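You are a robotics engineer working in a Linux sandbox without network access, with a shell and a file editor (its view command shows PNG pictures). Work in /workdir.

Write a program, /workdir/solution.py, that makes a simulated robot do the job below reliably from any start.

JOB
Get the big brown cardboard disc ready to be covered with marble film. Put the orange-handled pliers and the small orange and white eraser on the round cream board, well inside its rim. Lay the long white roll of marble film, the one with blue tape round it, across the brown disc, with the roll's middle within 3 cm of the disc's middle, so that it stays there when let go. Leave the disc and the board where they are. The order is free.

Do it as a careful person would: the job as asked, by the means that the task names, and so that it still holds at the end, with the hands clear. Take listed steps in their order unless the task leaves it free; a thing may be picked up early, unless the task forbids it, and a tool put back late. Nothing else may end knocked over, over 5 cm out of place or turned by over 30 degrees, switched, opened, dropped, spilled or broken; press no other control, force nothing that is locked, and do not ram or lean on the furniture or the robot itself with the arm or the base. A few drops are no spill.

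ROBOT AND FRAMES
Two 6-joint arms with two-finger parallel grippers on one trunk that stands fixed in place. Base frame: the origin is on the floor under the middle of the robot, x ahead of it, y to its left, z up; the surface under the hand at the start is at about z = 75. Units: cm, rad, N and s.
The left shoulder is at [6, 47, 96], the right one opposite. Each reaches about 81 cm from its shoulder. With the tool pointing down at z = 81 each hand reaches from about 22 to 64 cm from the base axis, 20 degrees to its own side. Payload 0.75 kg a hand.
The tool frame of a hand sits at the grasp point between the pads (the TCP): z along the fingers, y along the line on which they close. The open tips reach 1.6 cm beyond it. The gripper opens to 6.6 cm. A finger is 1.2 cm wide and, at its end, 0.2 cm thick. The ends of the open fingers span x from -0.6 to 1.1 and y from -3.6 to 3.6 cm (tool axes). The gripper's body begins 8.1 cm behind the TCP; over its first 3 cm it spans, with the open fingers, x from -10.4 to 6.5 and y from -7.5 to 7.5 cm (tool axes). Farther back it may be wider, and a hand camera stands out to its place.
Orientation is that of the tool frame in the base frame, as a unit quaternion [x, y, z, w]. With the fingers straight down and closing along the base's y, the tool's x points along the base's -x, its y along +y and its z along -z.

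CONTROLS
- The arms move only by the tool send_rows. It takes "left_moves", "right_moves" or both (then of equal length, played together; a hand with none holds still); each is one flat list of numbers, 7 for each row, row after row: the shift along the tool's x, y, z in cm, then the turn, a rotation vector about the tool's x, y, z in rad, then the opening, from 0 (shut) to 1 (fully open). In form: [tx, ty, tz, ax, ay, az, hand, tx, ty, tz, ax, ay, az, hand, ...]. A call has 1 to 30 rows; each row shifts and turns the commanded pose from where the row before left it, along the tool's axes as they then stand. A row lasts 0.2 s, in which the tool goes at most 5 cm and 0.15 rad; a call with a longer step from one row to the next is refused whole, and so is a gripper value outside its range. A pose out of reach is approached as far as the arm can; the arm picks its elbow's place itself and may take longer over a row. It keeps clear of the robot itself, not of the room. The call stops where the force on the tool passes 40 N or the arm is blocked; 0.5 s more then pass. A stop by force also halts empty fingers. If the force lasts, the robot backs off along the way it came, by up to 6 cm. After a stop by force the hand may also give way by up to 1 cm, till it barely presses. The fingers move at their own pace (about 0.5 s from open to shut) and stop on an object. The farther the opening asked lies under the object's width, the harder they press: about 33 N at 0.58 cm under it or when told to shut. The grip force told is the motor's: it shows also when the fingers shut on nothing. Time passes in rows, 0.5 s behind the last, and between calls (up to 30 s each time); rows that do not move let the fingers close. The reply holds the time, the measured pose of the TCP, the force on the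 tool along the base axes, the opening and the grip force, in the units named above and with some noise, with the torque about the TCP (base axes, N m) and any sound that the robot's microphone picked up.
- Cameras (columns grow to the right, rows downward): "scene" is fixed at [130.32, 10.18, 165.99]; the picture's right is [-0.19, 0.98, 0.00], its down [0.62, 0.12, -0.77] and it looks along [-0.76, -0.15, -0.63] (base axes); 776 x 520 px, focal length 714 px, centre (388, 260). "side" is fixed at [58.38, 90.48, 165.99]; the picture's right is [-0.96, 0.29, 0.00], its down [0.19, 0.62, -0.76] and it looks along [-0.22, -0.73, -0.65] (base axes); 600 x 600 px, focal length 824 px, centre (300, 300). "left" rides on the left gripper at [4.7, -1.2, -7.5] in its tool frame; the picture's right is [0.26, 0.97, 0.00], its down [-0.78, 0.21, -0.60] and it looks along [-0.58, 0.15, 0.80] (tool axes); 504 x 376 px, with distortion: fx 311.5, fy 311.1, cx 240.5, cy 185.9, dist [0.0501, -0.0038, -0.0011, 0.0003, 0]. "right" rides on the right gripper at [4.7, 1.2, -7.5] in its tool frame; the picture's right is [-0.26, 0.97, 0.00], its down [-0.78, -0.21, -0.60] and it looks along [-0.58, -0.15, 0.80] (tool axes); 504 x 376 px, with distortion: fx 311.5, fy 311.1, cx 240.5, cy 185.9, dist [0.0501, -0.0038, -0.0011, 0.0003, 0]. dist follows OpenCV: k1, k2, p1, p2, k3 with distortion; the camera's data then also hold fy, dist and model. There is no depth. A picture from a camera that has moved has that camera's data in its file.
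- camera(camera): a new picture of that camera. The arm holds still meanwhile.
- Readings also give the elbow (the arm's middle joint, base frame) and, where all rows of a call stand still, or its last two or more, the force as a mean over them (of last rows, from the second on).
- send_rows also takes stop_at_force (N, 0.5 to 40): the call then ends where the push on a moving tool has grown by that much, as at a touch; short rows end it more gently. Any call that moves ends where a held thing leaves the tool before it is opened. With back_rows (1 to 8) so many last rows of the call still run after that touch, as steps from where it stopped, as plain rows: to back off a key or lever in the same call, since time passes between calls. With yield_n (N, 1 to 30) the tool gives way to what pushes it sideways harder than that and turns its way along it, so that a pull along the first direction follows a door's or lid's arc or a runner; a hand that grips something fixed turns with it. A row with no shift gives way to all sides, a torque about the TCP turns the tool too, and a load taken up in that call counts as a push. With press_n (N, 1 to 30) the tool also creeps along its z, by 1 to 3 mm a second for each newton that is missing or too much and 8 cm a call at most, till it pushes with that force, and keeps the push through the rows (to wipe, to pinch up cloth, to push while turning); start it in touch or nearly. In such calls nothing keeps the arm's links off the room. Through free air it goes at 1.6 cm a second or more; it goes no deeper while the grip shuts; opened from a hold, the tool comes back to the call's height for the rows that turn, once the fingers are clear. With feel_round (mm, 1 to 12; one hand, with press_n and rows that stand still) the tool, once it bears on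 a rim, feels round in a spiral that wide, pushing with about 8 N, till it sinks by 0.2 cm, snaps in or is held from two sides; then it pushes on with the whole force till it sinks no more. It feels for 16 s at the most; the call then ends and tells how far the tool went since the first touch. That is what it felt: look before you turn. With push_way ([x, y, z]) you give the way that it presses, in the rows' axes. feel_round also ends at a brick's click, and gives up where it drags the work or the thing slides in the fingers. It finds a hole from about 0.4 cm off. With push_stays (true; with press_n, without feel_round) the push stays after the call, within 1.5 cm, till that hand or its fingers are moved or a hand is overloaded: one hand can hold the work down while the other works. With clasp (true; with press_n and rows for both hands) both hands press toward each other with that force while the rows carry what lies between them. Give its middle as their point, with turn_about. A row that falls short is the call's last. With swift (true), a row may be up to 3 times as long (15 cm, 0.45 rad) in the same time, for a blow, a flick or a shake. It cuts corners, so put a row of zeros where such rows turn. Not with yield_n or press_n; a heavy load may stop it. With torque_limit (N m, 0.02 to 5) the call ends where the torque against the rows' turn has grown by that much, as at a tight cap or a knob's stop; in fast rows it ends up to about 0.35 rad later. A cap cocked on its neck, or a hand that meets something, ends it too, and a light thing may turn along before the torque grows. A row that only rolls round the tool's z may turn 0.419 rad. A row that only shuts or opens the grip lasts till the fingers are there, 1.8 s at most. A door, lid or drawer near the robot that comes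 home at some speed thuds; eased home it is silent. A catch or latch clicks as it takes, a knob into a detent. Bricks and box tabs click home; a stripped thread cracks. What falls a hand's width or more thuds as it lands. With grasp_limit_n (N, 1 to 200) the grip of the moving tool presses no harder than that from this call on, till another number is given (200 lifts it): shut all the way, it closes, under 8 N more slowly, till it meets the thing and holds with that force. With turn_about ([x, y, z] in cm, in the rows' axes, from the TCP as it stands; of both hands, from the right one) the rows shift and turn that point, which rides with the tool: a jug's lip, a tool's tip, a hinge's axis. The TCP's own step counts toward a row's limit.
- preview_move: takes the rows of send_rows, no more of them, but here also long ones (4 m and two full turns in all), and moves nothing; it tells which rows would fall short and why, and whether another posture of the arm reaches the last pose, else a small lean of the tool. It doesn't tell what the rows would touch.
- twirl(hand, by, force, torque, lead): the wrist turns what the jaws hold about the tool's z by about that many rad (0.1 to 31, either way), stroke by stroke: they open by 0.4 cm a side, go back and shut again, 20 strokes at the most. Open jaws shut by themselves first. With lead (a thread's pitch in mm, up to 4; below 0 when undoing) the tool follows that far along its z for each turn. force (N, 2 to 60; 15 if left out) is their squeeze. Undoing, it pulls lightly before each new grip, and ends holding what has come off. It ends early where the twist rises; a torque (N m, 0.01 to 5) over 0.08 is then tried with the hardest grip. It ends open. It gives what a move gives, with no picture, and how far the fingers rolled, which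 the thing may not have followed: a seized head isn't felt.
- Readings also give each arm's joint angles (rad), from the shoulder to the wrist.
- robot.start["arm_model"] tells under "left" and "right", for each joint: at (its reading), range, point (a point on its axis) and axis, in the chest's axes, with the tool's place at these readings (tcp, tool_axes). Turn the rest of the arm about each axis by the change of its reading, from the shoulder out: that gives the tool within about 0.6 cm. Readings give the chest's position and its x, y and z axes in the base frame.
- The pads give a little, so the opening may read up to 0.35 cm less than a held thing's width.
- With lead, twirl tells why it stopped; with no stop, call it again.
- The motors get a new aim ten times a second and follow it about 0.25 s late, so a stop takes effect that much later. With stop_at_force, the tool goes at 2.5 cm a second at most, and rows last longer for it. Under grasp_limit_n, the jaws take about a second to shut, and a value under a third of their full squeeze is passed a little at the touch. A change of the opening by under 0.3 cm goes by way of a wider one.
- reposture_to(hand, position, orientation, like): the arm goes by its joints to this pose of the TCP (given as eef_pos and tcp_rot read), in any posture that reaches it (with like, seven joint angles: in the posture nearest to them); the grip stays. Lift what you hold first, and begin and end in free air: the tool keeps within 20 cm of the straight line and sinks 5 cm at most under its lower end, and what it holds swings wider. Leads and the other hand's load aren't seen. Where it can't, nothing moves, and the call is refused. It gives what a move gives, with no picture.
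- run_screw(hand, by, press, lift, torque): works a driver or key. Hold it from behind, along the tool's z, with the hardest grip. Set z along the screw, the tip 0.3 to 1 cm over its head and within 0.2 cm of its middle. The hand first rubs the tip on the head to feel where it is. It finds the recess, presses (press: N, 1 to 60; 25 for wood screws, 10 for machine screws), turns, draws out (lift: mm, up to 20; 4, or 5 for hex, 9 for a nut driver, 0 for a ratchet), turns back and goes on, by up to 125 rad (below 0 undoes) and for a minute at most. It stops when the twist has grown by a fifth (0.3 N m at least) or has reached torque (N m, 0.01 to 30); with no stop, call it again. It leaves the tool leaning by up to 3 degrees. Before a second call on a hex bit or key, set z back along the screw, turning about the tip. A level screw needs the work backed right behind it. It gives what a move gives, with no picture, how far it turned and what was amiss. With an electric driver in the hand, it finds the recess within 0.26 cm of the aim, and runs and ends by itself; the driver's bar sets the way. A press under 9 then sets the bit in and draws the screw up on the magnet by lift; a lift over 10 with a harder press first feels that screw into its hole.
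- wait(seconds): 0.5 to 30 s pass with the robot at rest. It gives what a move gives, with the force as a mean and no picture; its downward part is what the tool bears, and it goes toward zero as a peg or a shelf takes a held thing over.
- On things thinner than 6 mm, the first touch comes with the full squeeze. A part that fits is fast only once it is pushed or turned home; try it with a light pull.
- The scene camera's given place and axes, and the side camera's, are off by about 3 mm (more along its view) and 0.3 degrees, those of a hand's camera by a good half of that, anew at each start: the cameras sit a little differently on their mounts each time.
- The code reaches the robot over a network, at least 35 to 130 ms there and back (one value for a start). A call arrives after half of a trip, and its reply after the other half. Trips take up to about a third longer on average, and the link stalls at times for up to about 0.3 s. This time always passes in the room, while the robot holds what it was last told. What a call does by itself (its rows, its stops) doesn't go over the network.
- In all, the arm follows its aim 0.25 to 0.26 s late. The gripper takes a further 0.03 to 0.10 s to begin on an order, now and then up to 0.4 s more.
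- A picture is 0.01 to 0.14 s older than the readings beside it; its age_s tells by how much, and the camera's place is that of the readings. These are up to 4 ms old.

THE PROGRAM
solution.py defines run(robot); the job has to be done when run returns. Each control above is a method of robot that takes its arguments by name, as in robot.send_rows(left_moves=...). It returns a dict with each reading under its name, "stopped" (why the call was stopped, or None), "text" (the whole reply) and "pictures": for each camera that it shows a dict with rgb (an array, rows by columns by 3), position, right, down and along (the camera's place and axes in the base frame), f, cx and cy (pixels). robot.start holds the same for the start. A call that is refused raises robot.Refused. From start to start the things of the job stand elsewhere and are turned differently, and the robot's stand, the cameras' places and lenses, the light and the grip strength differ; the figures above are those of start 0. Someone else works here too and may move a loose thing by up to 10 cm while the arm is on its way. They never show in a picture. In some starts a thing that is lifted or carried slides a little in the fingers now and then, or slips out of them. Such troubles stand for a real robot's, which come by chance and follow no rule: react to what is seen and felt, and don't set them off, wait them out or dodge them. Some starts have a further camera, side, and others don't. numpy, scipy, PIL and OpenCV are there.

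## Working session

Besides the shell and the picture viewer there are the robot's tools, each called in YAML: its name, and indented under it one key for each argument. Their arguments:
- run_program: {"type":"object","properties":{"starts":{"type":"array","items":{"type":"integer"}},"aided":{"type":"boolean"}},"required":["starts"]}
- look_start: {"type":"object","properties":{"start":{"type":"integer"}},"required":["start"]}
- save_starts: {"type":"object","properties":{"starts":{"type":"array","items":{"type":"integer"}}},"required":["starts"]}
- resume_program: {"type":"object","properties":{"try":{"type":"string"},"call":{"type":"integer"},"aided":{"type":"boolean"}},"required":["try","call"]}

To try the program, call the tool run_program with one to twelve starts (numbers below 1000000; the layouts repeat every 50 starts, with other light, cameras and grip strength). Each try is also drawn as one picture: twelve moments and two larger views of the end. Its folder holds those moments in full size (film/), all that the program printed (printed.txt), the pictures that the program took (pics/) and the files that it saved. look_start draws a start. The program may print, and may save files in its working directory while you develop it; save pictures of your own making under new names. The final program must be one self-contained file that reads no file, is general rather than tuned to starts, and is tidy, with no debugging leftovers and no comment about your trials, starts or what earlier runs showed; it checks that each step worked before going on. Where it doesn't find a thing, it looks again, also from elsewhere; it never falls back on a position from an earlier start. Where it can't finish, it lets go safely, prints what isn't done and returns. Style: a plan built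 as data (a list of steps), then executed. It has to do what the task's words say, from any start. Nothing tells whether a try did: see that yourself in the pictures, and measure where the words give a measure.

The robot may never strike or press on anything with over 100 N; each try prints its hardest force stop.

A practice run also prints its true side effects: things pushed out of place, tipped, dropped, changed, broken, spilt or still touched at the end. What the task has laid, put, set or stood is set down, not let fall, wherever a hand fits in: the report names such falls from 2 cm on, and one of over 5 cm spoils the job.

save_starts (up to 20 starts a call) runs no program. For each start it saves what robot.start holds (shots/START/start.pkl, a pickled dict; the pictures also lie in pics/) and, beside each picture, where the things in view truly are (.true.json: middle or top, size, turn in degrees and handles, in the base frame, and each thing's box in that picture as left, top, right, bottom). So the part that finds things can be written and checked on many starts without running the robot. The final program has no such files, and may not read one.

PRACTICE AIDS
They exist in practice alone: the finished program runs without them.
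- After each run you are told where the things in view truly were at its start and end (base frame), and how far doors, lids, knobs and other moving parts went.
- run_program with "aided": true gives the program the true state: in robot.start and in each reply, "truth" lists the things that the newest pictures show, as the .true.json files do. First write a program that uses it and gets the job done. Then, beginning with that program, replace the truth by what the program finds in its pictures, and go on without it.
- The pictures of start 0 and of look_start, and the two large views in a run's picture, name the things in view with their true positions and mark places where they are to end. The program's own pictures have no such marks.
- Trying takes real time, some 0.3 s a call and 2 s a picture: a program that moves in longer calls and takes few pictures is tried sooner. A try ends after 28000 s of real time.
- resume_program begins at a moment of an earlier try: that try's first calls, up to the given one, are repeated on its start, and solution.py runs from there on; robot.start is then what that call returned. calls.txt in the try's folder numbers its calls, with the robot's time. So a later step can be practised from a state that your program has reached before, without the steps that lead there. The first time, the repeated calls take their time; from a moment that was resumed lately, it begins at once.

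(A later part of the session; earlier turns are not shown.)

```bash
cd /workdir && cat src/b_arm.py src/z_dev.py
```

```text
# ---------------------------------------------------------------- the arms

class StepFailed(Exception):
    """A step did not work; the executor makes the hands safe, looks again and retries."""


FULL_GAP = 6.6
DOWN = Rotation.from_quat([0, 1, 0, 0])
WRIST_TO_TOOL = Rotation.from_matrix([[0, 0, 1], [0, 1, 0], [-1, 0, 0]])
FRICTION_LAG = np.radians([0.1, 0.95, 0.5, 0.15, 0.25, 0.2])   # how far a moving joint trails its aim
HAND_CORNERS = ([(x, y, -8.1) for x in (-9.0, 6.5) for y in (-5.5, 5.5)]
                + [(0, y, z) for y, z in ((-7.5, -8.1), (7.5, -8.1), (-5, -4), (5, -4))])


def stacked(*columns):
    return np.stack(np.broadcast_arrays(*columns), axis=-1)


def tool_turn(facing, lean=0.0, bank=0.0):
    """Fingers down with the camera facing a heading, leant that way and banked to its left."""
    return Rotation.from_euler("ZXY", stacked(facing, bank, -lean)) * DOWN


class Arm:
    """One arm.  Poses are true ones in the scene's frame unless they are called readings."""

    def __init__(self, robot, name):
        self.robot, self.name, self.reply = robot, name, robot.start
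        model = robot.start["arm_model"][name]
        points = np.array(model["point"])
        upper = points[3] - points[1]
        self.shoulder = points[1] + robot.start["chest position"]
        self.upper, self.fore = length(upper), length(points[5] - points[3])
        self.hand = length(model["tcp"] - points[5])
        self.lowest_rise = np.arcsin(upper[2] / self.upper) + model["at"][1] - model["range"][1][1]
        self.error_turn, self.error_shift = Rotation.identity(), np.zeros(3)
        self.lag, self.opening = FRICTION_LAG, 1.0
        self.fingers = View(robot.start["pictures"][name]).black
        self.restart()

    def restart(self):
        """Take the measured pose as the commanded one."""
        self.aim = self.reading()
        self.posture = self.joints(*self.aim)
        self.way, self.sag = np.zeros(6), np.zeros(6)

    def reading(self):
        return (np.array(self.reply[self.name + "_eef_pos"], float),
                Rotation.from_quat(self.reply[self.name + "_tcp_rot"]))

    def pose(self):
        position, turn = self.reading()
        return position + self.error_shift, self.error_turn * turn

    def as_read(self, position, turn):
        return position - self.error_shift, self.error_turn.inv() * turn

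    def gap(self):
        return self.reply[self.name + "_finger_gap"]

    def wrist(self, position, turn):
        return position - self.hand * turn.apply(UP) - self.shoulder

    def joints(self, position, turn):
        """Swing, rise of the upper arm, bend of the elbow and the three wrist angles."""
        wrist = self.wrist(position, turn)
        span = np.clip(length(wrist), 5.0, self.upper + self.fore - 1e-3)
        rise = (np.arcsin(wrist[..., 2] / length(wrist))
                + np.arccos((self.upper ** 2 + span ** 2 - self.fore ** 2) / (2 * self.upper * span)))
        bend = np.arccos((span ** 2 - self.upper ** 2 - self.fore ** 2) / (2 * self.upper * self.fore))
        forearm = Rotation.from_euler("ZY", stacked(bearing(wrist), bend - rise))
        return np.hstack([stacked(bearing(wrist), rise, bend),
                          (forearm.inv() * turn * WRIST_TO_TOOL.inv()).as_euler("XYX")])

    def place_of(self, joints):
        swing, rise, bend = joints[:3]
        upper = Rotation.from_euler("ZY", [swing, -rise])
        forearm = Rotation.from_euler("ZY", [swing, bend - rise])
        turn = forearm * Rotation.from_euler("XYX", joints[3:]) * WRIST_TO_TOOL
        return (self.shoulder + upper.apply([self.upper, 0, 0]) + forearm.apply([self.fore, 0, 0])
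                + self.hand * turn.apply(UP)), turn

    def strain(self, position, turn):
        """How hard poses are to take: 0 with room to spare, 1 at the last safe distance from a limit."""
        reading = self.as_read(position, turn)
        joints, span = self.joints(*reading), length(self.wrist(*reading))
        corners = np.array([reading[0] + turn.apply(corner) for corner in HAND_CORNERS])
        off_plate = np.maximum(corners[..., 0] - PLATE_FRONT, corners[..., 2] - PLATE_TOP).min(axis=0)
        return np.max([(span + 8.0 - self.upper - self.fore) / 5.0,
                       (self.lowest_rise + 0.25 - joints[..., 1]) / 0.2,
                       (np.abs(joints[..., 5]) - 2.3) / 0.5,
                       (2.0 - off_plate) / 1.5], axis=0).clip(0)

    def send(self, rows):
        for first in range(0, len(rows), 30):
            flat = [float(value) for row in rows[first:first + 30] for value in row]
            try:
                self.reply = self.robot.send_rows(**{self.name + "_moves": flat})
            except self.robot.Refused as refusal:
                self.restart()
                raise StepFailed(f"a move of the {self.name} arm was refused: {refusal}")
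            if self.reply["stopped"]:
                self.restart()
                raise StepFailed(f"the {self.name} arm was stopped: {self.reply['stopped']}")

    def follow(self, path, touching=False):
        """Run through joint postures, one a row, with each joint's aim ahead by its friction lag."""
        rows, old_way = [], self.way
        mark = self.posture if touching else self.joints(*self.reading())
        for joints in path:
            moved = np.abs(joints - mark) > 0.0015
            self.way = np.where(moved, np.sign(joints - mark), self.way)
            mark = np.where(moved, joints, mark)
            position, turn = self.place_of(joints + self.sag + self.way * self.lag)
            shift, spin = position - self.aim[0], (self.aim[1].inv() * turn).as_rotvec()
            parts = 1 + int(max(length(shift) / 4.8, length(spin) / 0.145))
            for part in range(parts):
                axes = self.aim[1] * Rotation.from_rotvec(spin * part / parts)
                rows.append([*axes.inv().apply(shift / parts), *(spin / parts), self.opening])
            self.aim, self.posture = (position, turn), joints
        self.send(rows)
        if not touching:
            miss = wrap(self.posture - self.joints(*self.reading()))
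            lead = self.sag + self.way * self.lag + miss
            self.lag = np.clip(self.lag + 0.3 * miss * self.way * (self.way * old_way < 0),
                               0.6 * FRICTION_LAG, 1.5 * FRICTION_LAG)
            self.sag = np.clip(lead - self.way * self.lag, -0.07, 0.07)

    def move(self, position, turn, speed=1.5, touching=False):
        """A straight move, at so many cm a row."""
        start, start_turn = self.place_of(self.posture) if touching else self.reading()
        end, end_turn = self.as_read(position, turn)
        spin = (start_turn.inv() * end_turn).as_rotvec()
        count = 1 + int(max(length(end - start), 25 * length(spin)) / speed)
        share = np.arange(1, count + 1)[:, None] / count
        self.follow(self.joints(start + (end - start) * share,
                                start_turn * Rotation.from_rotvec(spin * share)), touching)

    def rise(self, height, speed):
        position, turn = self.pose()
        self.move(position + height * UP, turn, speed)

    def ease_up(self, height):
        """Come just clear of a surface that the hand bears on; a small rise is apt to stick."""
        position, turn = self.pose()
        for _ in range(4):
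            self.move(position + height * UP, turn)
            if self.pose()[0][2] > position[2] + 0.5 * height:
                break

    def settle(self, position, turn, speed=1.5, tolerance=0.25):
        """Move, and correct what is left till the hand is there."""
        for _ in range(3):
            self.move(position, turn, speed)
            here, here_turn = self.pose()
            if length(here - position) < tolerance and (here_turn.inv() * turn).magnitude() < 0.02:
                break

    def swing_to(self, position, turn):
        """A move by the joints, for free air."""
        start, end = self.joints(*self.reading()), self.joints(*self.as_read(position, turn))
        count = 1 + int(np.max(np.abs(end - start) / [0.07, 0.1, 0.1, 0.1, 0.1, 0.11]))
        self.follow(np.linspace(start, end, count + 1)[1:])

    def touch_down(self, position, turn, start):
        """Sink in small steps till the hand bears on something; tells how far above the aim that was.

        Friction alone can raise the force or hold the hand back, but not both at once.
        """
        least = np.full(2, np.inf)
        for height in np.arange(start, -1.6, -0.25):
            self.move(position + height * UP, turn, touching=height < start)
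            above = self.pose()[0][2] - position[2]
            felt = np.array([above - height, self.reply[self.name + "_ft_force"][2]])
            least = np.minimum(least, felt)
            behind, push = felt - least
            if behind > 0.2 and push > 3.0 and behind * push > 2.0:
                break
        return above

    def set_gap(self, gap, rows=1):
        """Open or shut the fingers, evenly over so many rows."""
        start, self.opening = self.gap() / FULL_GAP, float(np.clip(gap / FULL_GAP, 0, 1))
        self.send([[0] * 6 + [v] for v in np.linspace(start, self.opening, rows + 1)[1:].clip(0, 1)])

    def placed(self, picture):
        """A picture from the hand's camera, with the camera where it truly is."""
        view, tcp = View(picture, self.fingers), self.reading()[0]
        view.axes = self.error_turn.as_matrix() @ view.axes
        view.position = tcp + self.error_turn.apply(view.position - tcp) + self.error_shift
        return view

    def look(self):
        return self.placed(self.robot.camera(camera=self.name)["pictures"][self.name])

    def calibrate(self, view, pattern, doubt_shift=0.3):
        """Renew the hand's true pose from the marble in its view, if there is enough of it."""
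        fix = register(view, pattern, self.pose()[0], 0.05, doubt_shift)
        if fix:
            self.error_turn, self.error_shift = fix[0] * self.error_turn, self.error_shift + fix[1]
        return view

    def park(self):
        """Rise, then tuck the hand away over the robot's own base, out of the cameras' sight."""
        position, turn = self.pose()
        if position[2] < TABLE_Z + 11:
            self.rise(3.0, 0.6)
            self.move(position + 5.0 * UP - 7.0 * turn.apply(UP), turn)
        inward = -np.sign(self.shoulder[1]) * np.radians(85)
        place = at_height(self.shoulder[:2] + 25 * heading(inward), TABLE_Z + 29)
        if length(position - place) > 4:
            self.swing_to(place, tool_turn(inward))


np.set_printoptions(suppress=True,precision=2,linewidth=220)
_LOG=open('log.txt','w')
def _log(*a): print(*a,file=_LOG); _LOG.flush()
import builtins
def print(*a,**k):
    builtins.print(*a,**k)
    if not k: builtins.print('##',*a,file=_LOG)
def _wrap(cls,name,after):
    f=getattr(cls,name)
    def g(self,*a,**k):
        r=f(self,*a,**k); after(self,r,*a,**k); return r
    setattr(cls,name,g)
def _F(a): return np.array(a.reply[a.name+'_ft_force'])
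def _mv(a,r,p,R,speed=1.5,touching=False):
    q,Q=a.pose(); _log('   ','T' if touching else 'm',a.name[0],'t%.1f'%a.reply['time'],p,'err',q-p,np.degrees((Q*R.inv()).as_rotvec()).round(1),'F',_F(a),'gap',a.gap())
_wrap(Arm,'move',_mv)
_wrap(Arm,'touch_down',lambda a,r,*x:_log('  touch',round(r,2)))
_wrap(Arm,'set_gap',lambda a,r,g,**k:_log('  gap',round(g,2),'->',a.gap(),a.reply[a.name+'_grasp_force'],'F',_F(a)))
_wrap(Arm,'calibrate',lambda a,r,*x,**k:_log('  look',np.degrees(a.error_turn.as_rotvec()),a.error_shift))
_wrap(Job,'recheck',lambda j,r,t,s,v:_log('  recheck',t.name,r,r.xy-s.xy,'%.1f'%np.degrees(r.yaw-s.yaw),'m%.2f'%r.match))
_wrap(Job,'survey',lambda j,r:_log('survey',' | '.join('%s %s m%.2f'%(t.name[:7],s,s.match) for t,s in j.places.items())))
def _sv(j,r):
    if not hasattr(j,'_n'): j._n=0
    j._n+=1
    if j._n in (1,3):
        h=j.surroundings.hazard; cv2.imwrite('hazard%d.png'%j._n,np.uint8(np.clip(h*12,0,255)))
        for k,v in enumerate(j.overviews): cv2.imwrite('over%d.png'%k,np.uint8(np.clip(v.top(TABLE_AREA,HAZARD_STEP,75)[0]*200,0,255))[...,::-1])
_wrap(Job,'survey',_sv)
_wrap(Job,'carry',lambda j,r,g,route,l:_log('  carried err',g.arm.pose()[0]-g.pose(route[-1],TABLE_Z+l+g.step.tip_clearance)[0],_F(g.arm),g.arm.gap()))
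_wrap(Planner,'plan',lambda p,r,*x:r and _log('plan',r.grip.arm.name,'along',r.grip.along,'flip %.0f lean %.0f bank %.0f'%tuple(np.degrees([r.grip.flip,r.grip.lean,r.grip.bank])),'lift',r.lift,*r.route))
_reg=register
def register(*a):
    r=_reg(*a)
    if r is None: _log('  NO FIX')
    return r
```

```bash
cd /workdir && cat src/c_plan.py
```

```text
# ---------------------------------------------------------------- the plan

@dataclass(frozen=True)
class Step:
    """Lay a thing on one of the two round mats."""
    thing: Thing
    onto: Thing
    aim_within: float       # how far from the mat's middle the thing's middle may be aimed ...
    done_within: float      # ... and how far from it it may end
    balance: float          # where along the thing it hangs level in the fingers
    widths: tuple           # least, usual and greatest finger gap of a good hold
    tip_clearance: float    # height of the fingertips over the thing's underside
    margin: float           # room wanted round it
    leans: tuple            # degrees; a leaning hand reaches farther
    banks: tuple = (0,)
    drags: tuple = ()       # further holds, only good for drawing the thing along the table
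    must_leave: tuple = ()  # things that have to be off the mat first

    def __str__(self):
        return f"{self.thing.name} onto the {self.onto.name}"


PLAN = [
    Step(PLIERS, onto=BOARD, aim_within=4.2, done_within=6.0, balance=-0.2,
         widths=(4.9, 5.9, 6.3), tip_clearance=0.25, margin=1.8, leans=(0, 10, 18, 25)),
    Step(ERASER, onto=BOARD, aim_within=5.2, done_within=6.2, balance=0.0,
         widths=(0.8, 2.2, 2.7), tip_clearance=0.25, margin=1.6, leans=(0, 10, 18, 25)),
    Step(ROLL, onto=DISC, aim_within=0.0, done_within=1.8, balance=0.0,
         widths=(3.3, 4.2, 4.6), tip_clearance=0.4, margin=3.2, leans=(0, 10, 20, 29),
         banks=(0, -8, 8, -15, 15), drags=(-18, -13, -8, 8, 13, 18), must_leave=(PLIERS, ERASER)),
]


# ---------------------------------------------------------------- what is in the way

HAZARD_STEP = 0.4


def crowding(room, wanted):
    return 20 * np.maximum(1 - room / wanted, 0) ** 2


def cell_index(points):
    shape = np.diff(TABLE_AREA)[::2] // HAZARD_STEP
    index = np.round((points - TABLE_AREA[::2]) / HAZARD_STEP).clip(0, shape - 1).astype(int)
    return index[..., 0], index[..., 1]


class Surroundings:
    """Where clutter stands on the table and where no camera has looked, from the first views that show it."""

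    def __init__(self, views, places):
        self.cells = grid(TABLE_AREA, HAZARD_STEP)
        self.unseen = self.cells[..., 0] > PLATE_FRONT + 4
        clutter, free = np.zeros_like(self.unseen), np.ones_like(self.unseen)
        for thing, spot in places.items():
            free &= thing.distance(spot, self.cells) > (1.5 if thing in MATS else 0.5)
        for view in views:
            rgb, seen = view.top(TABLE_AREA, HAZARD_STEP, TABLE_Z)
            bright = rgb.max(axis=2)
            yellowish = blur(rgb[..., 1] - 1.07 * rgb[..., 2], 1.0) > 0
            odd = seen & free & self.unseen & ((bright < 0.3) | (rgb.min(axis=2) < 0.62 * bright) | yellowish)
            _, labels, stats, _ = cv2.connectedComponentsWithStats(np.uint8(odd))
            points = self.cells[odd & (stats[labels, cv2.CC_STAT_AREA] >= 6)]
            for height in np.arange(0, 4.1, 0.25):      # one picture does not tell how high they are
                share = height / (view.position[2] - TABLE_Z)
                clutter[cell_index(points + share * (view.position[:2] - points))] = True
            self.unseen &= bright == 0
        self.hazard = np.maximum(crowding(self.distance_to(clutter & free), 4.5),
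                                 0.05 * crowding(self.distance_to(self.unseen), 4.0))
        table = np.zeros(free.shape, np.uint8)          # between things that lie on it, there surely is table
        if not free.all():
            cv2.fillConvexPoly(table, cv2.convexHull(np.int32(np.argwhere(~free)[:, ::-1])), 1)
        self.brink = 0.3 * crowding(self.distance_to(table == 0), 11.0)

    @staticmethod
    def distance_to(mask):
        outside, inside = (cv2.distanceTransform(np.uint8(m), cv2.DIST_L2, 5).clip(0, 99) for m in (~mask, mask))
        return HAZARD_STEP * (outside - inside)

    def unseen_near(self, point, radius):
        return self.cells[self.unseen & (length(self.cells - point) < radius)]

    def cost(self, points):
        """The cost of bringing each set of points so near to clutter or to ground that is out of sight."""
        return self.hazard[cell_index(points)].max(axis=-1)

    def brink_cost(self, spots):
        return self.brink[cell_index(spots.xy)]


# ---------------------------------------------------------------- how to do a step

CARRY_HEIGHT = 2.7          # low, so that a thing that slips out hardly falls
CROSSING_HEIGHT = 3.7       # where the way passes over another thing
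RELAY_COST = 4.0            # of setting a thing down on the way, to take it again from nearer by
MAX_STRAIN = 1.15


def strain_cost(strain):
    return np.where(strain < MAX_STRAIN, 1.5 * strain ** 2 + 40 * np.maximum(strain - 1, 0), np.inf)


def swing_cost(thing, angle):
    angle = np.abs(wrap(angle))
    return 0.04 * thing.radius * angle * (1 + angle)


def all_spots(points, yaws):
    return Spot(np.repeat(points, len(yaws), axis=0), np.tile(yaws, len(points)))


def leg(start, end, count):
    """Spots on the way from one spot to another, closer together at both ends."""
    share = 0.5 - 0.5 * np.cos(np.linspace(0, np.pi, count + 1))
    return Spot(start.xy + np.outer(share, end.xy - start.xy), start.yaw + share * wrap(end.yaw - start.yaw))


@dataclass
class Grip:
    """A way for a hand to hold a step's thing."""
    arm: Arm
    step: Step
    along: float
    flip: float
    lean: float
    bank: float
    failures: int = 0

    @property
    def drags(self):
        return self.along != self.step.balance

    @property
    def plain(self):
        return not self.drags and abs(self.bank) < 0.2

    @property
    def cost(self):
        return (3.0 * self.lean ** 2 + 35 * self.bank ** 2 + 0.05 * abs(self.along - self.step.balance)
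                + 0.3 * self.failures ** 3)

    def pose(self, spot, floor):
        """The tool's pose with the fingers astride the thing and their lowest corner on the floor."""
        turn = tool_turn(spot.yaw + self.flip, self.lean, self.bank)
        depth = ((1.6 * np.cos(self.lean) + 0.6 * np.sin(self.lean)) * np.cos(self.bank)
                 + 3.5 * abs(np.sin(self.bank)))
        middle = at_height(spot.to_table([(self.along, 0)])[..., 0, :], floor + self.step.thing.height / 2)
        middle, down = middle - turn.apply([0.25, 0, 0]), turn.apply(UP)
        return middle + down * ((floor + depth - middle[..., 2]) / down[..., 2])[..., None], turn


def all_grips(step, arms):
    ways = product(arms, (step.balance, *step.drags), (0, np.pi), np.radians(step.leans), np.radians(step.banks))
    return [Grip(arm, step, along, flip, lean, bank) for arm, along, flip, lean, bank in ways]


def finger_points(step, along):
    """Where the open fingers stand beside a thing."""
    side = min(step.widths[1] + 2.4, FULL_GAP) / 2 + 0.3
    return np.array(list(product(along + np.array([-1.0, 0, 1.0]), (-side, side))))


def covered(step, spots):
    """Points that the thing and the fingers take up when it is set down at the spots."""
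    return spots.to_table(np.vstack([step.thing.footprint, finger_points(step, step.balance)]))


@dataclass
class Transfer:
    """One pick and place: the grip, the spots it passes (first, via, last) and the height of the carry."""
    grip: Grip
    route: list
    lift: float


@dataclass
class Planner:
    """Finds the cheapest transfer for a step, given where everything was last seen."""
    arms: list
    grips: dict
    places: dict
    surroundings: Surroundings

    @property
    def plate_front(self):
        return PLATE_FRONT + np.mean([arm.error_shift[0] for arm in self.arms])

    def floor(self, points):
        return TABLE_Z + np.max([mat.height * (length(points - self.places[mat].xy) < mat.radius)
                                 for mat in MATS if mat in self.places], axis=0)

    def pose(self, grip, spot):
        return grip.pose(spot, self.floor(spot.to_table(finger_points(grip.step, grip.along))).max(axis=-1))

    def room(self, step, points, things=LOOSE):
        """The least distance from each set of points to any thing but the step's own."""
        others = [thing for thing in things if thing in self.places and thing is not step.thing]
        return np.min([np.full(points.shape[:-2], 99.0)]
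                      + [thing.distance(self.places[thing], points).min(axis=-1) for thing in others], axis=0)

    def hazard(self, step, points):
        off_plate = points[..., 0].min(axis=-1) - self.plate_front
        return self.surroundings.cost(points) + np.minimum(crowding(off_plate, step.margin + 0.8), 30)

    def reach_cost(self, grip, spots):
        position, turn = self.pose(grip, spots)
        corners = np.stack([position + turn.apply(corner) for corner in HAND_CORNERS], axis=-2)
        return (strain_cost(grip.arm.strain(position, turn))
                + 0.15 * np.minimum(self.surroundings.cost(corners[..., :2]), 20))

    def take_cost(self, grip):
        """The cost of taking the thing with this grip where it lies now."""
        spot = self.places[grip.step.thing]
        room = self.room(grip.step, spot.to_table(finger_points(grip.step, grip.along)))
        return self.reach_cost(grip, spot) + 0.2 * crowding(room, 0.5) if room > -0.3 else np.inf

    def spot_cost(self, step, spots):
        points = covered(step, spots)
        room = self.room(step, points)
        return np.where(room > 0.3, self.hazard(step, points) + crowding(room, step.margin), np.inf)

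    def goals(self, step):
        """Spots where the step would be done, and what each costs."""
        middle = self.places[step.onto].xy
        offsets = np.vstack([[0, 0], *(r * circle(1.0)[::3] for r in np.arange(step.aim_within, 1, -0.7))])
        spots = all_spots(middle + offsets, np.radians(np.arange(0, 360, 15 if step.aim_within else 4)))
        cost = self.spot_cost(step, spots)
        if step.aim_within:
            off_rim = step.onto.radius - length(spots.to_table(step.thing.outline) - middle).max(axis=-1)
            cost += (length(spots.xy - middle) / step.aim_within) ** 2 + crowding(off_rim, 4.5)
        return spots, cost

    def has_room(self, step):
        return np.isfinite(self.goals(step)[1]).any()

    def relays(self, step):
        """Spots on the way to the mat where the thing could be set down for another grip, and their costs."""
        start, middle = self.places[step.thing], self.places[step.onto].xy
        points = grid(around([start.xy, middle], 8), 2).reshape(-1, 2)
        turns = np.arange(-30, 31, 10) if step.drags else np.arange(-60, 61, 20)
        spots = all_spots(points[length(points - start.xy) > 3], start.yaw + np.radians(turns))
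        footprint = spots.to_table(step.thing.footprint)
        if step.drags:
            uneven = crowding(self.room(step, footprint, MATS), 2.0)
        else:
            uneven = 4 * np.ptp(self.floor(footprint), axis=1)
        cramped = 1.5 * ramp(spots.xy[:, 0] - self.plate_front, 16, 8)
        if not step.drags:
            cramped += 2 * self.surroundings.brink_cost(spots)
        way_on = np.max([self.surroundings.cost(footprint + share * (middle - spots.xy)[:, None])
                         for share in np.linspace(0.1, 0.8, 8)], axis=0)
        return spots, self.spot_cost(step, spots) + uneven + cramped + 0.7 * way_on

    def onward_cost(self, grip, relays, goals, goal_cost):
        """The cost of finishing with this grip from each of the spots on the way."""
        yaws, which = np.unique(relays.yaw, return_inverse=True)
        finish = self.reach_cost(grip, goals) + goal_cost + swing_cost(grip.step.thing, goals.yaw - yaws[:, None])
        return grip.cost + self.reach_cost(grip, relays) + finish.min(axis=1)[which]

    def best_route(self, grip, end):
        """The cheapest way to a spot, straight or round a corner, as (cost, transfer)."""
        step, start = grip.step, self.places[grip.step.thing]
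        halfway, sideways = leg(start, end, 2)[1], heading(bearing(end.xy - start.xy) + np.pi / 2)
        options = []
        for aside, yaw in product((0, -4, 4, -9, 9), (halfway.yaw, start.yaw, end.yaw)):
            via = Spot(halfway.xy + aside * sideways, yaw)
            legs = leg(start, via, 10), leg(via, end, 10)
            spots = Spot(np.vstack([part.xy for part in legs]), np.hstack([part.yaw for part in legs]))
            points = spots.to_table(step.thing.footprint)
            danger, room = self.hazard(step, points), self.room(step, points)
            lift = CARRY_HEIGHT if room.min() > 0.7 * step.margin else CROSSING_HEIGHT
            if grip.drags:
                danger += crowding(self.room(step, points, LOOSE + MATS), 1.5)
            elif step.thing is not ROLL:
                danger += crowding(self.room(step, points, [ROLL]), 1.5) + self.surroundings.brink_cost(spots)
            position, turn = self.pose(grip, spots)
            strain = grip.arm.strain(position + lift * UP, turn)
            cost = (danger.mean() + 0.5 * danger.max() + 1.2 * step.margin * ramp(room.min(), step.margin, -1)
                    + 0.04 * abs(aside) + 0.1 * (yaw != halfway.yaw) + 40 * max(strain.max() - max(1, strain[0]), 0))
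            options.append((cost, Transfer(grip, [start, via, end], lift)))
        return min(options, key=lambda option: option[0])

    def wishes(self, step, leaving):
        """The ground that another step's goals cover, and their costs once some things have moved on."""
        cleared = replace(self, places={t: spot for t, spot in self.places.items() if t not in leaving})
        spots, cost = cleared.goals(step)
        cost += np.min([self.reach_cost(grip, spots) + grip.cost + min(self.take_cost(grip), RELAY_COST)
                        for grip in self.grips[step] if grip.plain], axis=0)
        cost = np.minimum(cost, 1e3)
        good = cost < cost.min() + 20
        return covered(step, spots[good]), cost[good] - cost.min(), step.margin

    @staticmethod
    def room_left(step, spot, wishes):
        """What the other steps would cost, with this step's thing at a spot."""
        return sum(np.min(cost + crowding(step.thing.distance(spot, points).min(axis=-1), margin))
                   for points, cost, margin in wishes)

    def plan(self, step, open_steps, moves_made):
        """A transfer to the step's goal or to a spot on the way; None if no grip takes the thing."""
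        start, grips = self.places[step.thing], self.grips[step]
        (goals, goal_cost), (relays, relay_cost) = self.goals(step), self.relays(step)
        relay_cost += RELAY_COST * (1 + moves_made ** 2) + np.min(
            [self.onward_cost(grip, relays, goals, goal_cost) for grip in grips if grip.plain], axis=0)
        options = []
        for grip in grips:
            take = self.take_cost(grip) + grip.cost
            if take == np.inf:
                continue
            for spots, cost in ((relays, relay_cost), (goals, goal_cost))[:2 - grip.drags]:
                total = take + cost + self.reach_cost(grip, spots) + swing_cost(step.thing, spots.yaw - start.yaw)
                options += [(total[k], grip, spots[k]) for k in np.argsort(total)[:120] if total[k] < np.inf]
        leaving = [other.thing for other in open_steps]
        wishes = [self.wishes(other, leaving) for other in open_steps
                  if other is not step and {other.thing, other.onto} <= set(self.places)]
        options.sort(key=lambda option: option[0])
        options = [(cost + self.room_left(step, end, wishes), grip, end) for cost, grip, end in options[:800]]
        best_cost, best = np.inf, None
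        for cost, grip, end in sorted(options, key=lambda option: option[0])[:150]:
            if cost < best_cost:
                extra, transfer = self.best_route(grip, end)
                if cost + extra < best_cost:
                    best_cost, best = cost + extra, transfer
        return best

    def rake(self, step):
        """For a thing too near the base plate: an arm, and its pose with the fingertips behind the thing."""
        spot = self.places[step.thing]
        edge = spot.to_table(step.thing.footprint)
        behind = np.array([edge[np.abs(edge[:, 1] - spot.xy[1]) < 3.0, 0].min() - 1.7, spot.xy[1]])
        position = at_height(behind, self.floor(behind) + 1.8)
        options = [(arm.strain(position, turn), arm, turn) for arm in self.arms
                   for lean in np.radians([15, 22, 29]) for turn in (tool_turn(0, -lean), tool_turn(np.pi, lean))]
        strain, arm, turn = min(options, key=lambda option: option[0])
        if strain > MAX_STRAIN or spot.xy[0] > self.plate_front + 11:
            raise StepFailed(f"no hand reaches the {step.thing.name}")
        return arm, position, turn
```

```bash
cd /workdir && cat src/d_job.py; sed -n 200,300p runs/011_start27/log.txt
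```

```text
# ---------------------------------------------------------------- doing it

MAX_ROUNDS = 32
STRAY = 14.0                # how far from its known way a thing is looked for
RAKE_LENGTH = 7.0
SEARCH_POINTS = ((35, -15), (35, 15), (58, -15), (58, 15))


class Job:
    def __init__(self, robot, plan):
        self.robot, self.plan = robot, plan
        self.arms = [Arm(robot, "left"), Arm(robot, "right")]
        self.grips = {step: all_grips(step, self.arms) for step in plan}
        self.places, self.trails, self.overviews, self.surroundings = {}, {}, [], None
        self.moves, self.in_the_way = Counter(), set()
        self.pattern = veins(View(robot.start["pictures"]["scene"]))[0]
        for arm in self.arms:
            arm.calibrate(arm.placed(robot.start["pictures"][arm.name]), self.pattern, doubt_shift=1.5)

    # ------------------------------------------------------------ looking

    def picture(self, camera):
        return View(self.robot.camera(camera=camera)["pictures"][camera])

    def overview(self, point):
        """A picture of the table round a point, from high up with the nearer hand."""
        arm = min(self.arms, key=lambda arm: length(point - arm.shoulder[:2]))
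        way = point - arm.shoulder[:2]
        inward = -np.sign(arm.shoulder[1])
        facing = inward * np.clip(inward * bearing(way), 0.1, 1.4)
        place = arm.shoulder[:2] + np.clip(length(way) - 10, 28, 42) * heading(facing)
        arm.swing_to(at_height(place, TABLE_Z + 28), tool_turn(facing))
        view = arm.calibrate(arm.look(), self.pattern)
        arm.park()
        return view

    def further_views(self):
        """Views from elsewhere, for things that the scene camera does not show."""
        if "side" in self.robot.start["pictures"]:
            view = self.picture("side")
            register(view, self.pattern, view.position, 0.02, 1.0)
            yield view
        for thing in LOOSE + MATS:
            for point in self.trails.get(thing, SEARCH_POINTS):
                if thing not in self.places:
                    yield self.overview(np.array(point, float))

    def find_things(self, view):
        for group, min_share in ((LOOSE, 0.6), (MATS, 0.15)):
            for thing in group:
                area = around(self.trails[thing], thing.radius + STRAY) if thing in self.trails else TABLE_AREA
                spot = self.places.get(thing) or locate(thing, view, min_share, area)
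                if spot:
                    self.places[thing], self.trails[thing] = spot, [spot.xy]
            for thing in set(group) & set(self.places):
                view.leave_out(thing, self.places[thing])
        return len(self.places) == len(LOOSE + MATS)

    def survey(self):
        """With the hands out of the way, find everything anew and see what stands round it."""
        for arm in self.arms:
            arm.park()
        scene, self.places = self.picture("scene"), {}
        complete = self.find_things(scene)
        self.pattern = veins(scene)[0]
        if not complete:
            any(self.find_things(view) for view in self.further_views())
        self.surroundings = Surroundings([scene, *self.overviews], self.places)
        if DISC in self.places and not self.overviews:
            unseen = self.surroundings.unseen_near(self.places[DISC].xy, ROLL.radius + 9)
            if len(unseen):
                self.overviews.append(self.overview(unseen.mean(axis=0)))
                self.find_things(self.overviews[-1])
                self.surroundings = Surroundings([scene, *self.overviews], self.places)

    def lies_on(self, thing, mat):
        return mat.distance(self.places[mat], self.places[thing].to_table(thing.footprint)).min() < 0

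    def neighbours(self, thing, within):
        points = self.places[thing].to_table(thing.footprint)
        return {other for other in LOOSE if other in self.places and other is not thing
                and other.distance(self.places[other], points).min() < within}

    def is_done(self, step):
        if not {step.thing, step.onto} <= set(self.places) or step.thing in self.in_the_way:
            return False
        spot, middle = self.places[step.thing], self.places[step.onto].xy
        off_rim = step.onto.radius - length(spot.to_table(step.thing.outline) - middle).max()
        return (length(spot.xy - middle) <= step.done_within and (off_rim > 1.8 or not step.aim_within)
                and not self.neighbours(step.thing, -1.0))

    def can_begin(self, step):
        return ({step.thing, step.onto} <= set(self.places)
                and not any(self.lies_on(thing, step.onto) for thing in step.must_leave if thing in self.places))

    def recheck(self, thing, spot, view):
        """The thing's spot as the hand's camera sees it from near by."""
        if thing is ROLL:
            found = refine(thing, [view, self.picture("scene")], spot, 0.25)
        else:
            found = (refine(thing, [view], spot, 0.25)
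                     or locate(thing, view, 0.25, around([spot.xy], thing.radius + 4)))
        if found:
            found.yaw = spot.yaw + wrap(found.yaw - spot.yaw, thing.period)
        if not found or length(found.to_table(thing.outline) - spot.to_table(thing.outline)).max() > 2.5:
            raise StepFailed(f"the {thing.name} is no longer where it was seen")
        return found

    # ------------------------------------------------------------ handling

    def approach(self, planner, transfer):
        """Bring the open hand just over the thing, looking as it goes."""
        grip, thing = transfer.grip, transfer.grip.step.thing
        arm, spot = grip.arm, transfer.route[0]
        position, turn = planner.pose(grip, spot)
        back = -turn.apply(UP)
        arm.set_gap(FULL_GAP)
        arm.swing_to(position + 17.0 * back, turn)
        arm.calibrate(arm.look(), self.pattern)
        arm.settle(position + 9.0 * back, turn)
        spot = self.recheck(thing, spot, arm.calibrate(arm.look(), self.pattern))
        position, turn = planner.pose(grip, spot)
        if max(arm.strain(position, turn), arm.strain(*planner.pose(grip, transfer.route[-1]))) > MAX_STRAIN + 0.1:
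            raise StepFailed(f"the {arm.name} arm does not reach as far as was planned")
        arm.move(position + 5.5 * UP, turn, 1.0)
        arm.move(position + max(3.2, thing.height + 0.5) * UP, turn, 0.7)
        transfer.route[0] = self.recheck(thing, spot, arm.look())

    def take(self, planner, transfer):
        """Feel for the surface and shut the fingers just over it."""
        grip, step, arm = transfer.grip, transfer.grip.step, transfer.grip.arm
        position, turn = planner.pose(grip, transfer.route[0])
        arm.set_gap(step.widths[1] + 2.4)
        for aside in (0, 0.35, -0.35):
            aim = position + aside * turn.apply([0, 1, 0])
            arm.move(aim + 2.5 * UP, turn, 0.6)
            surface = arm.touch_down(aim, turn, 1.9)
            if surface < 0.7:
                break
            arm.rise(2.5 - surface, 0.6)
        else:
            arm.error_shift = arm.error_shift - 0.25 * UP
            raise StepFailed(f"a finger met something beside the {step.thing.name}")
        arm.ease_up(step.tip_clearance)
        arm.set_gap(0, rows=6)
        arm.set_gap(0)
        if not self.holds(grip):
            arm.set_gap(step.widths[1] + 2.4, rows=4)
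            raise StepFailed(f"the fingers missed the {step.thing.name}")
        arm.error_shift = arm.error_shift - surface * UP

    @staticmethod
    def holds(grip):
        return grip.arm.opening == 0 and grip.step.widths[0] <= grip.arm.gap() <= grip.step.widths[2]

    def carry(self, grip, route, lift):
        """Lift the thing and carry it level through the spots of a route."""
        arm, step = grip.arm, grip.step
        level = TABLE_Z + lift + step.tip_clearance
        arm.settle(*grip.pose(route[0], level), 0.4, tolerance=0.4)
        for start, end in zip(route, route[1:]):
            if not self.holds(grip):
                raise StepFailed(f"the {step.thing.name} slipped")
            sweep = length(end.to_table(step.thing.outline) - start.to_table(step.thing.outline)).max()
            arm.follow(arm.joints(*arm.as_read(*grip.pose(leg(start, end, 2 + int(sweep))[1:], level))))

    def set_down(self, planner, grip, spot):
        """Lower the thing till it bears, then open the fingers slowly and only a little."""
        arm, step = grip.arm, grip.step
        position, turn = planner.pose(grip, spot)
        position = position + step.tip_clearance * UP
        arm.settle(position + 2.2 * UP, turn, 0.6, tolerance=0.4)
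        arm.touch_down(position, turn, 1.6)
        arm.rise(0.12, 1.0)
        arm.set_gap(max(arm.gap(), step.widths[0]) + 1.4, rows=10)

    def perform(self, planner, transfer):
        grip = transfer.grip
        self.trails[grip.step.thing] = [spot.xy for spot in reversed(transfer.route)]
        try:
            self.approach(planner, transfer)
            self.take(planner, transfer)
            self.carry(grip, transfer.route, transfer.lift)
            self.set_down(planner, grip, transfer.route[-1])
        except StepFailed:
            grip.failures += 1
            self.let_go(planner, transfer)
            raise

    def let_go(self, planner, transfer):
        """After a mishap, set down whatever is still between the fingers, if it can be where it was taken."""
        grip, arm = transfer.grip, transfer.grip.arm
        if arm.opening > 0 or arm.gap() < 0.5:
            return
        position, turn = arm.pose()
        yaw = bearing(turn.apply([0, 1, 0])) - np.pi / 2 - grip.flip
        spot = Spot(position[:2] - grip.along * heading(yaw), yaw)
        try:
            if self.holds(grip):
                self.carry(grip, [spot, transfer.route[0]], transfer.lift)
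                spot = transfer.route[0]
            self.set_down(planner, grip, spot)
        except StepFailed:
            arm.set_gap(arm.gap() + 1.4, rows=10)

    def rake_out(self, planner, step):
        """Draw a thing away from the base plate with the half-open fingers."""
        arm, position, turn = planner.rake(step)
        back = -turn.apply(UP)
        arm.set_gap(2.0)
        arm.swing_to(position + (4.0, 0, 0) + 15.0 * back, turn)
        arm.calibrate(arm.look(), self.pattern)
        arm.settle(position + 4.0 * back, turn, 0.8)
        arm.touch_down(position, turn, 1.9)
        arm.ease_up(0.4)
        arm.move(arm.pose()[0] + (RAKE_LENGTH, 0, 0), turn, 0.4)
        arm.move(arm.pose()[0] - (1.0, 0, 0), turn, 0.4)

    # ------------------------------------------------------------ the executor

    def work_on(self, step, open_steps):
        planner = Planner(self.arms, self.grips, self.places, self.surroundings)
        self.in_the_way.discard(step.thing)
        if not planner.has_room(step):
            self.in_the_way = {other for other in LOOSE if other in self.places and self.lies_on(other, step.onto)}
            raise StepFailed(f"there is no room for the {step.thing.name}")
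        transfer = planner.plan(step, open_steps, self.moves[step])
        if transfer:
            print(f"{step}: {transfer.grip.arm.name} hand, from {transfer.route[0]} to {transfer.route[-1]}")
            self.perform(planner, transfer)
            self.moves[step] += 1
        elif self.neighbours(step.thing, 1.8):
            self.in_the_way = self.neighbours(step.thing, 1.8)
            raise StepFailed(f"there is no room for the fingers beside the {step.thing.name}")
        else:
            print(f"{step}: no grip takes it at {self.places[step.thing]}")
            self.rake_out(planner, step)

    def open_steps(self):
        self.survey()
        return [step for step in self.plan if not self.is_done(step)]

    def execute(self):
        """Work till two fresh looks, some seconds apart, show every step done; returns the steps that are not."""
        failures, open_steps = Counter(), self.plan
        for rounds_left in range(MAX_ROUNDS, -1, -1):
            step = None
            try:
                open_steps = self.open_steps()
                if not open_steps:
                    self.robot.wait(seconds=4.0)
                    open_steps = self.open_steps()
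                if not open_steps or not rounds_left:
                    break
                step = min(filter(self.can_begin, open_steps), key=lambda s: failures[s] // 3, default=None)
                if step is None:
                    raise StepFailed("not everything was found")
                self.work_on(step, open_steps)
            except StepFailed as failure:
                failures[step] += 1
                print(f"Looking again, because {failure}.")
                if failures[None] > 3:
                    break
        return open_steps


def run(robot):
    left_over = Job(robot, PLAN).execute()
    for step in left_over:
        print(f"Not done: {step}.")
    if not left_over:
        print("All steps are done.")
    m l t232.9 [40.51 -9.92 77.74] err [-0.08  0.13 -0.21] [0.4 0.1 0.4] F [ 20.  -26.4  -7.7] gap 4.59
    m l t233.7 [40.51 -9.92 77.74] err [ 0.08 -0.27  0.52] [-0.7 -0.3 -0.3] F [-6.   7.4 -5.9] gap 4.59
  gap 0 -> 0.0 23.4 F [ 16.8 -22.7  -4.9]
  gap 0 -> 0.0 24.0 F [ 15.5 -20.5  -5.6]
  gap 4.6 -> 4.59 0.1 F [  8.  -11.   -5.1]
## Looking again, because the fingers missed the eraser.
    m l t240.4 [ 40.66 -10.45  81.76] err [ 0.01  0.04 -0.58] [ 0.  -0.2 -0.2] F [ 10.  -14.1  -7.9] gap 4.59
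    m l t242.3 [40.62 -7.28 90.  ] err [0.08 0.14 0.01] [-0.2  0.1  0.2] F [ 18.9 -23.3  -2.4] gap 4.59
survey pliers (34.0, 17.0) at 88 deg m0.97 | eraser (41.5, -9.6) at 90 deg m0.97 | film ro (60.4, 4.4) at 90 deg m0.72 | brown d (36.1, -14.9) at 0 deg m0.96 | cream b (32.3, 16.8) at 0 deg m0.92
plan right along 0.0 flip 0 lean 25 bank 0 lift 2.7 (41.5, -9.6) at 90 deg (26.6, -1.7) at 83 deg (27.4, 15.2) at 75 deg
## eraser onto the cream board: right hand, from (41.5, -9.6) at 90 deg to (27.4, 15.2) at 75 deg
  gap 6.6 -> 6.49 0.0 F [ 0.1 -0.1 -1.1]
  look [ 0.73  3.23 -1.05] [ 0.29 -0.69  0.02]
    m r t254.3 [ 41.51 -13.54  85.16] err [ 0.1   0.09 -0.02] [-0.2 -0.   0.3] F [-10.6  -8.3   2.5] gap 6.49
  look [ 0.6   3.25 -1.37] [ 0.33 -0.76  0.01]
  recheck eraser (41.5, -9.4) at 90 deg [-0.02  0.14] -0.2 m0.97
    m r t256.4 [41.47 -9.6  82.5 ] err [ 0.   -0.08 -0.01] [ 0.3 -0.2 -0. ] F [-11.  -10.7   4.2] gap 6.49
    m r t257.8 [41.47 -9.6  80.2 ] err [0.06 0.26 0.09] [ 0.3 -0.3 -0.3] F [-7.6 -7.6  5.4] gap 6.49
  recheck eraser (41.3, -9.3) at 90 deg [-0.14  0.1 ] -0.3 m0.97
  gap 4.6 -> 4.62 0.1 F [-11.2 -11.1   2.4]
    m r t259.9 [41.33 -9.5  79.5 ] err [-0.32 -0.21 -0.3 ] [-0.5  0.6  0.5] F [2.9 1.5 5.7] gap 4.62
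    m r t260.6 [41.33 -9.5  78.9 ] err [0.06 0.07 0.18] [ 0.4 -0.3 -0. ] F [-9.7 -9.   4.9] gap 4.62
    T r t261.4 [41.33 -9.5  78.65] err [ 0.19  0.12 -0.04] [ 0.1 -0.3  0.1] F [-11.4 -10.2   4.2] gap 4.62
    T r t262.1 [41.33 -9.5  78.4 ] err [0.11 0.15 0.06] [ 0.1 -0.2  0.2] F [-7.3 -6.6  4.6] gap 4.62
    T r t262.9 [41.33 -9.5  78.15] err [0.08 0.13 0.06] [ 0.  -0.1  0. ] F [-7.7 -7.8  4. ] gap 4.62
    T r t263.7 [41.33 -9.5  77.9 ] err [0.1  0.17 0.13] [ 0.  -0.1  0. ] F [-7.1 -6.5  5.4] gap 4.62
    T r t264.5 [41.33 -9.5  77.65] err [0.12 0.19 0.17] [ 0.1 -0.2  0.2] F [-4.7 -4.4  5.2] gap 4.62
    T r t265.2 [41.33 -9.5  77.4 ] err [0.1  0.14 0.03] [ 0.  -0.1  0. ] F [-8.6 -8.2  5.2] gap 4.62
    T r t266.0 [41.33 -9.5  77.15] err [ 0.08  0.16 -0.04] [-0.1  0.1  0.1] F [-9.9 -9.7  6.8] gap 4.62
    T r t266.8 [41.33 -9.5  76.9 ] err [0.13 0.25 0.15] [ 0.1 -0.1  0. ] F [-9.  -8.8  8.1] gap 4.62
    T r t267.6 [41.33 -9.5  76.65] err [0.18 0.33 0.4 ] [ 0.3 -0.2 -0.1] F [-8.1 -8.6  9.9] gap 4.61
  touch 0.05
    m r t268.4 [41.51 -9.17 77.3 ] err [0.03 0.13 0.01] [-0.2  0.4  0.2] F [-6.2 -4.3 -5. ] gap 4.6
  gap 0 -> 2.1 33.1 F [3.8 3.3 0.1]
  gap 0 -> 2.1 33.0 F [ 4.1  4.3 -0.3]
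    m r t273.4 [41.33 -9.5  79.65] err [-0.2  -0.4  -0.73] [-0.6  0.7 -0. ] F [11.  10.6 -8.8] gap 2.1
    m r t274.6 [41.33 -9.5  79.65] err [-0.04 -0.15 -0.04] [-0.3  0.2 -0.5] F [ 0.  -1.2 -7.6] gap 2.1
  carried err [0.18 0.17 0.25] [ -9.5 -27.7   2. ] 2.1
    m r t284.3 [27.35 15.   79.35] err [ 0.05 -0.05 -0.26] [-0.1  0.1  0.1] F [2.9 9.7 2.7] gap 2.1
    m r t285.1 [27.35 15.   78.75] err [0.05 0.02 0.32] [ 0.2 -0.   0.1] F [1.  1.3 5.2] gap 2.1
    T r t285.9 [27.35 15.   78.5 ] err [-0.12 -0.08 -0.39] [-0.6  0.3 -0.3] F [ -8.7 -28.    2.4] gap 2.1
    T r t286.6 [27.35 15.   78.25] err [-0.16 -0.06 -0.17] [-0.6  0.3 -0.3] F [ -2.5 -10.    4.6] gap 2.1
    T r t287.4 [27.35 15.   78.  ] err [-0.19 -0.   -0.15] [-0.3  0.3 -0.4] F [-0.3 -3.3  5.2] gap 2.1
    T r t288.2 [27.35 15.   77.75] err [-0.21  0.01 -0.09] [-0.3  0.3 -0.4] F [-0.2 -2.7  4.3] gap 2.1
    T r t288.9 [27.35 15.   77.5 ] err [-0.18  0.08  0.09] [-0.3  0.3 -0.3] F [ -8.  -24.9   7.6] gap 2.1
  touch 0.44
    m r t289.7 [27.17 15.08 77.71] err [-0.03 -0.04 -0.09] [-0.2 -0.1 -0.1] F [ -2.4 -13.9  -3.6] gap 2.1
  gap 3.5 -> 3.51 0.0 F [ 1.1  4.5 -1.3]
    m r t294.5 [27.02 15.15 80.71] err [-0.08  0.13 -0.61] [0. 0. 0.] F [ 9.2 29.2 -7.3] gap 3.51
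    m r t296.4 [26.25 12.35 89.08] err [-0.33 -0.08 -0.18] [-0.1  0.5  0.1] F [ 7.2 25.3 -2.4] gap 3.51
survey pliers (34.0, 17.0) at 88 deg m0.96 | eraser (27.7, 13.5) at 73 deg m0.98 | film ro (60.4, 4.3) at 90 deg m0.73 | brown d (36.2, -14.9) at 1 deg m0.96 | cream b (32.4, 16.8) at -0 deg m0.93
plan right along -18 flip 0 lean 20 bank -8 lift 2.7 (60.4, 4.3) at 90 deg (58.3, -1.3) at 90 deg (56.2, -6.9) at 90 deg
## film roll onto the brown disc: right hand, from (60.4, 4.3) at 90 deg to (56.2, -6.9) at 90 deg
  gap 6.6 -> 6.56 0.1 F [1.8 9.9 3.1]
  look [ 1.11  3.25 -0.63] [ 0.22 -0.75 -0.04]
    m r t313.3 [ 59.06 -16.52  85.55] err [ 0.24  0.01 -0.02] [ 0.4  0.  -0.2] F [-13.5  -7.3   2.6] gap 6.56
  look [ 1.02  3.18 -0.98] [ 0.16 -0.82 -0.04]
  recheck film roll (60.4, 4.3) at 90 deg [ 0.01 -0.01] 0.2 m0.64
    m r t315.9 [ 60.32 -13.47  82.68] err [-0.03 -0.07 -0.02] [ 0.   0.1 -0.2] F [-25.3 -14.8   0.6] gap 6.56
    m r t316.8 [ 60.32 -13.47  81.84] err [-0.19 -0.03 -0.51] [-0.2  0.5  0.2] F [5.4 1.8 4.4] gap 6.56
  recheck film roll (60.5, 4.5) at 90 deg [0.11 0.2 ] -0.0 m0.62
  gap 6.6 -> 6.56 0.0 F [5.  2.7 4.8]
    m r t319.3 [ 60.42 -13.26  79.68] err [0.3  0.18 0.37] [ 0.1 -0.2 -0. ] F [-20.7 -12.5   4.1] gap 6.56
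    m r t320.1 [ 60.42 -13.26  79.08] err [-0.12  0.03 -0.42] [-0.3  0.1 -0.2] F [29.6 14.9 -6.8] gap 6.56
    T r t320.8 [ 60.42 -13.26  78.83] err [-0.26  0.16 -0.46] [ 0.2 -0.1  0.4] F [10.9  5.9  0.9] gap 6.56
    T r t321.6 [ 60.42 -13.26  78.58] err [-0.34  0.07 -0.51] [0.2 0.1 0.4] F [-1.2  0.4  2.3] gap 6.56
    T r t322.4 [ 60.42 -13.26  78.33] err [-0.32  0.06 -0.26] [0.2 0.1 0.4] F [-8.  -3.7  3.5] gap 6.56
  touch 0.89
    m r t323.6 [ 60.1  -13.2   79.68] err [ 0.01  0.01 -0.13] [ 0.2 -0.3  0.5] F [ 3.8  2.9 -7.4] gap 6.56
    m r t324.3 [ 60.08 -13.26  79.63] err [ 0.07 -0.06  0.18] [ 0.1 -0.   0. ] F [ 4.8  2.2 -7.8] gap 6.56
    m r t325.1 [ 60.08 -13.26  79.03] err [0.06 0.25 0.19] [-0.1 -0.5 -0.1] F [4.2 2.5 4. ] gap 6.56
    T r t326.0 [ 60.08 -13.26  78.78] err [-0.28  0.13 -0.44] [-0.2  0.4 -0.2] F [-16.9  -9.5   3.9] gap 6.56
    T r t326.7 [ 60.08 -13.26  78.53] err [-0.36  0.06 -0.44] [-0.3  0.6 -0.1] F [-17.7  -8.    4.8] gap 6.56
    T r t327.5 [ 60.08 -13.26  78.28] err [-0.28  0.08 -0.23] [-0.2  0.5 -0.1] F [7.  4.6 3.7] gap 6.56
    T r t328.3 [ 60.08 -13.26  78.03] err [-0.31  0.07 -0.15] [-0.2  0.3 -0.1] F [5.3 4.  4.3] gap 6.56
    T r t329.0 [ 60.08 -13.26  77.78] err [-0.37 -0.1  -0.23] [-0.3  0.6 -0.1] F [-12.4  -5.8   4.2] gap 6.56
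    T r t329.8 [ 60.08 -13.26  77.53] err [-0.4  -0.16 -0.3 ] [-0.5  0.8 -0.2] F [-12.8  -6.4   5.1] gap 6.56
    T r t330.6 [ 60.08 -13.26  77.28] err [-0.28 -0.14 -0.07] [-0.4  0.5 -0.2] F [-2.9 -2.1  6.2] gap 6.56
    T r t331.3 [ 60.08 -13.26  77.03] err [-0.28 -0.15  0.16] [-0.2  0.5 -0.2] F [-14.9  -7.7   8.1] gap 6.59
  touch 0.06
    m r t332.1 [ 59.8  -13.41  77.59] err [-0.15 -0.2  -0.41] [-0.2  0.6 -0.1] F [25.8 14.2 -7.9] gap 6.57
    m r t332.9 [ 59.8  -13.41  77.59] err [ 0.09 -0.17  0.1 ] [-0.2 -0.2  0.4] F [-0.2  0.7 -6.7] gap 6.57
  gap 0 -> 4.18 32.9 F [-7.2 -3.4 -0.2]
  gap 0 -> 4.18 32.4 F [-6.8 -3.2  0.3]
    m r t337.4 [ 60.42 -13.26  80.28] err [-0.11 -0.07 -0.43] [-0.2  0.1  0.4] F [16.1  8.8 -8.5] gap 4.18
    m r t338.4 [ 60.42 -13.26  80.28] err [-0.01  0.06  0.18] [ 0.1  0.  -0.3] F [ 5.   1.9 -9.7] gap 4.18
  carried err [0.01 0.15 0.13] [19.7  8.1 -7.8] 4.18
    m r t343.5 [ 56.06 -24.69  79.78] err [ 0.04 -0.14  0.14] [ 0.  -0.2 -0.2] F [1.3 1.7 4.2] gap 4.18
    m r t344.3 [ 56.06 -24.69  79.18] err [0.11 0.03 0.13] [ 0.2 -0.2  0.1] F [-14.8  -5.8   5.1] gap 4.18
    T r t345.1 [ 56.06 -24.69  78.93] err [0.12 0.09 0.03] [ 0.1 -0.2  0.1] F [-16.7  -7.2   3.2] gap 4.18
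    T r t345.8 [ 56.06 -24.69  78.68] err [0.13 0.07 0.01] [0.1 0.  0. ] F [-14.8  -6.5   3.8] gap 4.18
    T r t346.6 [ 56.06 -24.69  78.43] err [ 0.15  0.07 -0.01] [ 0.  -0.1  0. ] F [-12.1  -5.8   4.2] gap 4.18
    T r t347.4 [ 56.06 -24.69  78.18] err [0.21 0.1  0.12] [ 0.  -0.3  0.1] F [-6.7 -3.3  4.9] gap 4.18
    T r t348.1 [ 56.06 -24.69  77.93] err [0.2  0.15 0.16] [ 0.1 -0.3  0.1] F [-7.1 -3.5  5.4] gap 4.18
    T r t348.9 [ 56.06 -24.69  77.68] err [0.33 0.17 0.35] [ 0.1 -0.7  0.2] F [-3.5 -2.7  6.7] gap 4.18
    T r t349.7 [ 56.06 -24.69  77.43] err [0.4  0.23 0.57] [ 0.3 -1.   0.4] F [-11.   -5.7  10.7] gap 4.18
  touch 0.42
    m r t350.5 [ 56.46 -24.46  78.12] err [0.01 0.09 0.03] [ 0.2 -0.   0.2] F [-6.1 -1.3 -7.5] gap 4.18
  gap 5.58 -> 5.59 0.1 F [ 8.   3.5 -5.9]
    m r t355.2 [ 56.78 -24.21  81.53] err [0.03 0.02 0.01] [-0.1  0.3 -0. ] F [-2.4  0.7 -9. ] gap 5.59
    m r t357.0 [ 55.71 -26.71  89.98] err [-0.16 -0.33  0.02] [-0.2  0.2 -0.1] F [10.   4.1 -5.8] gap 5.59
```

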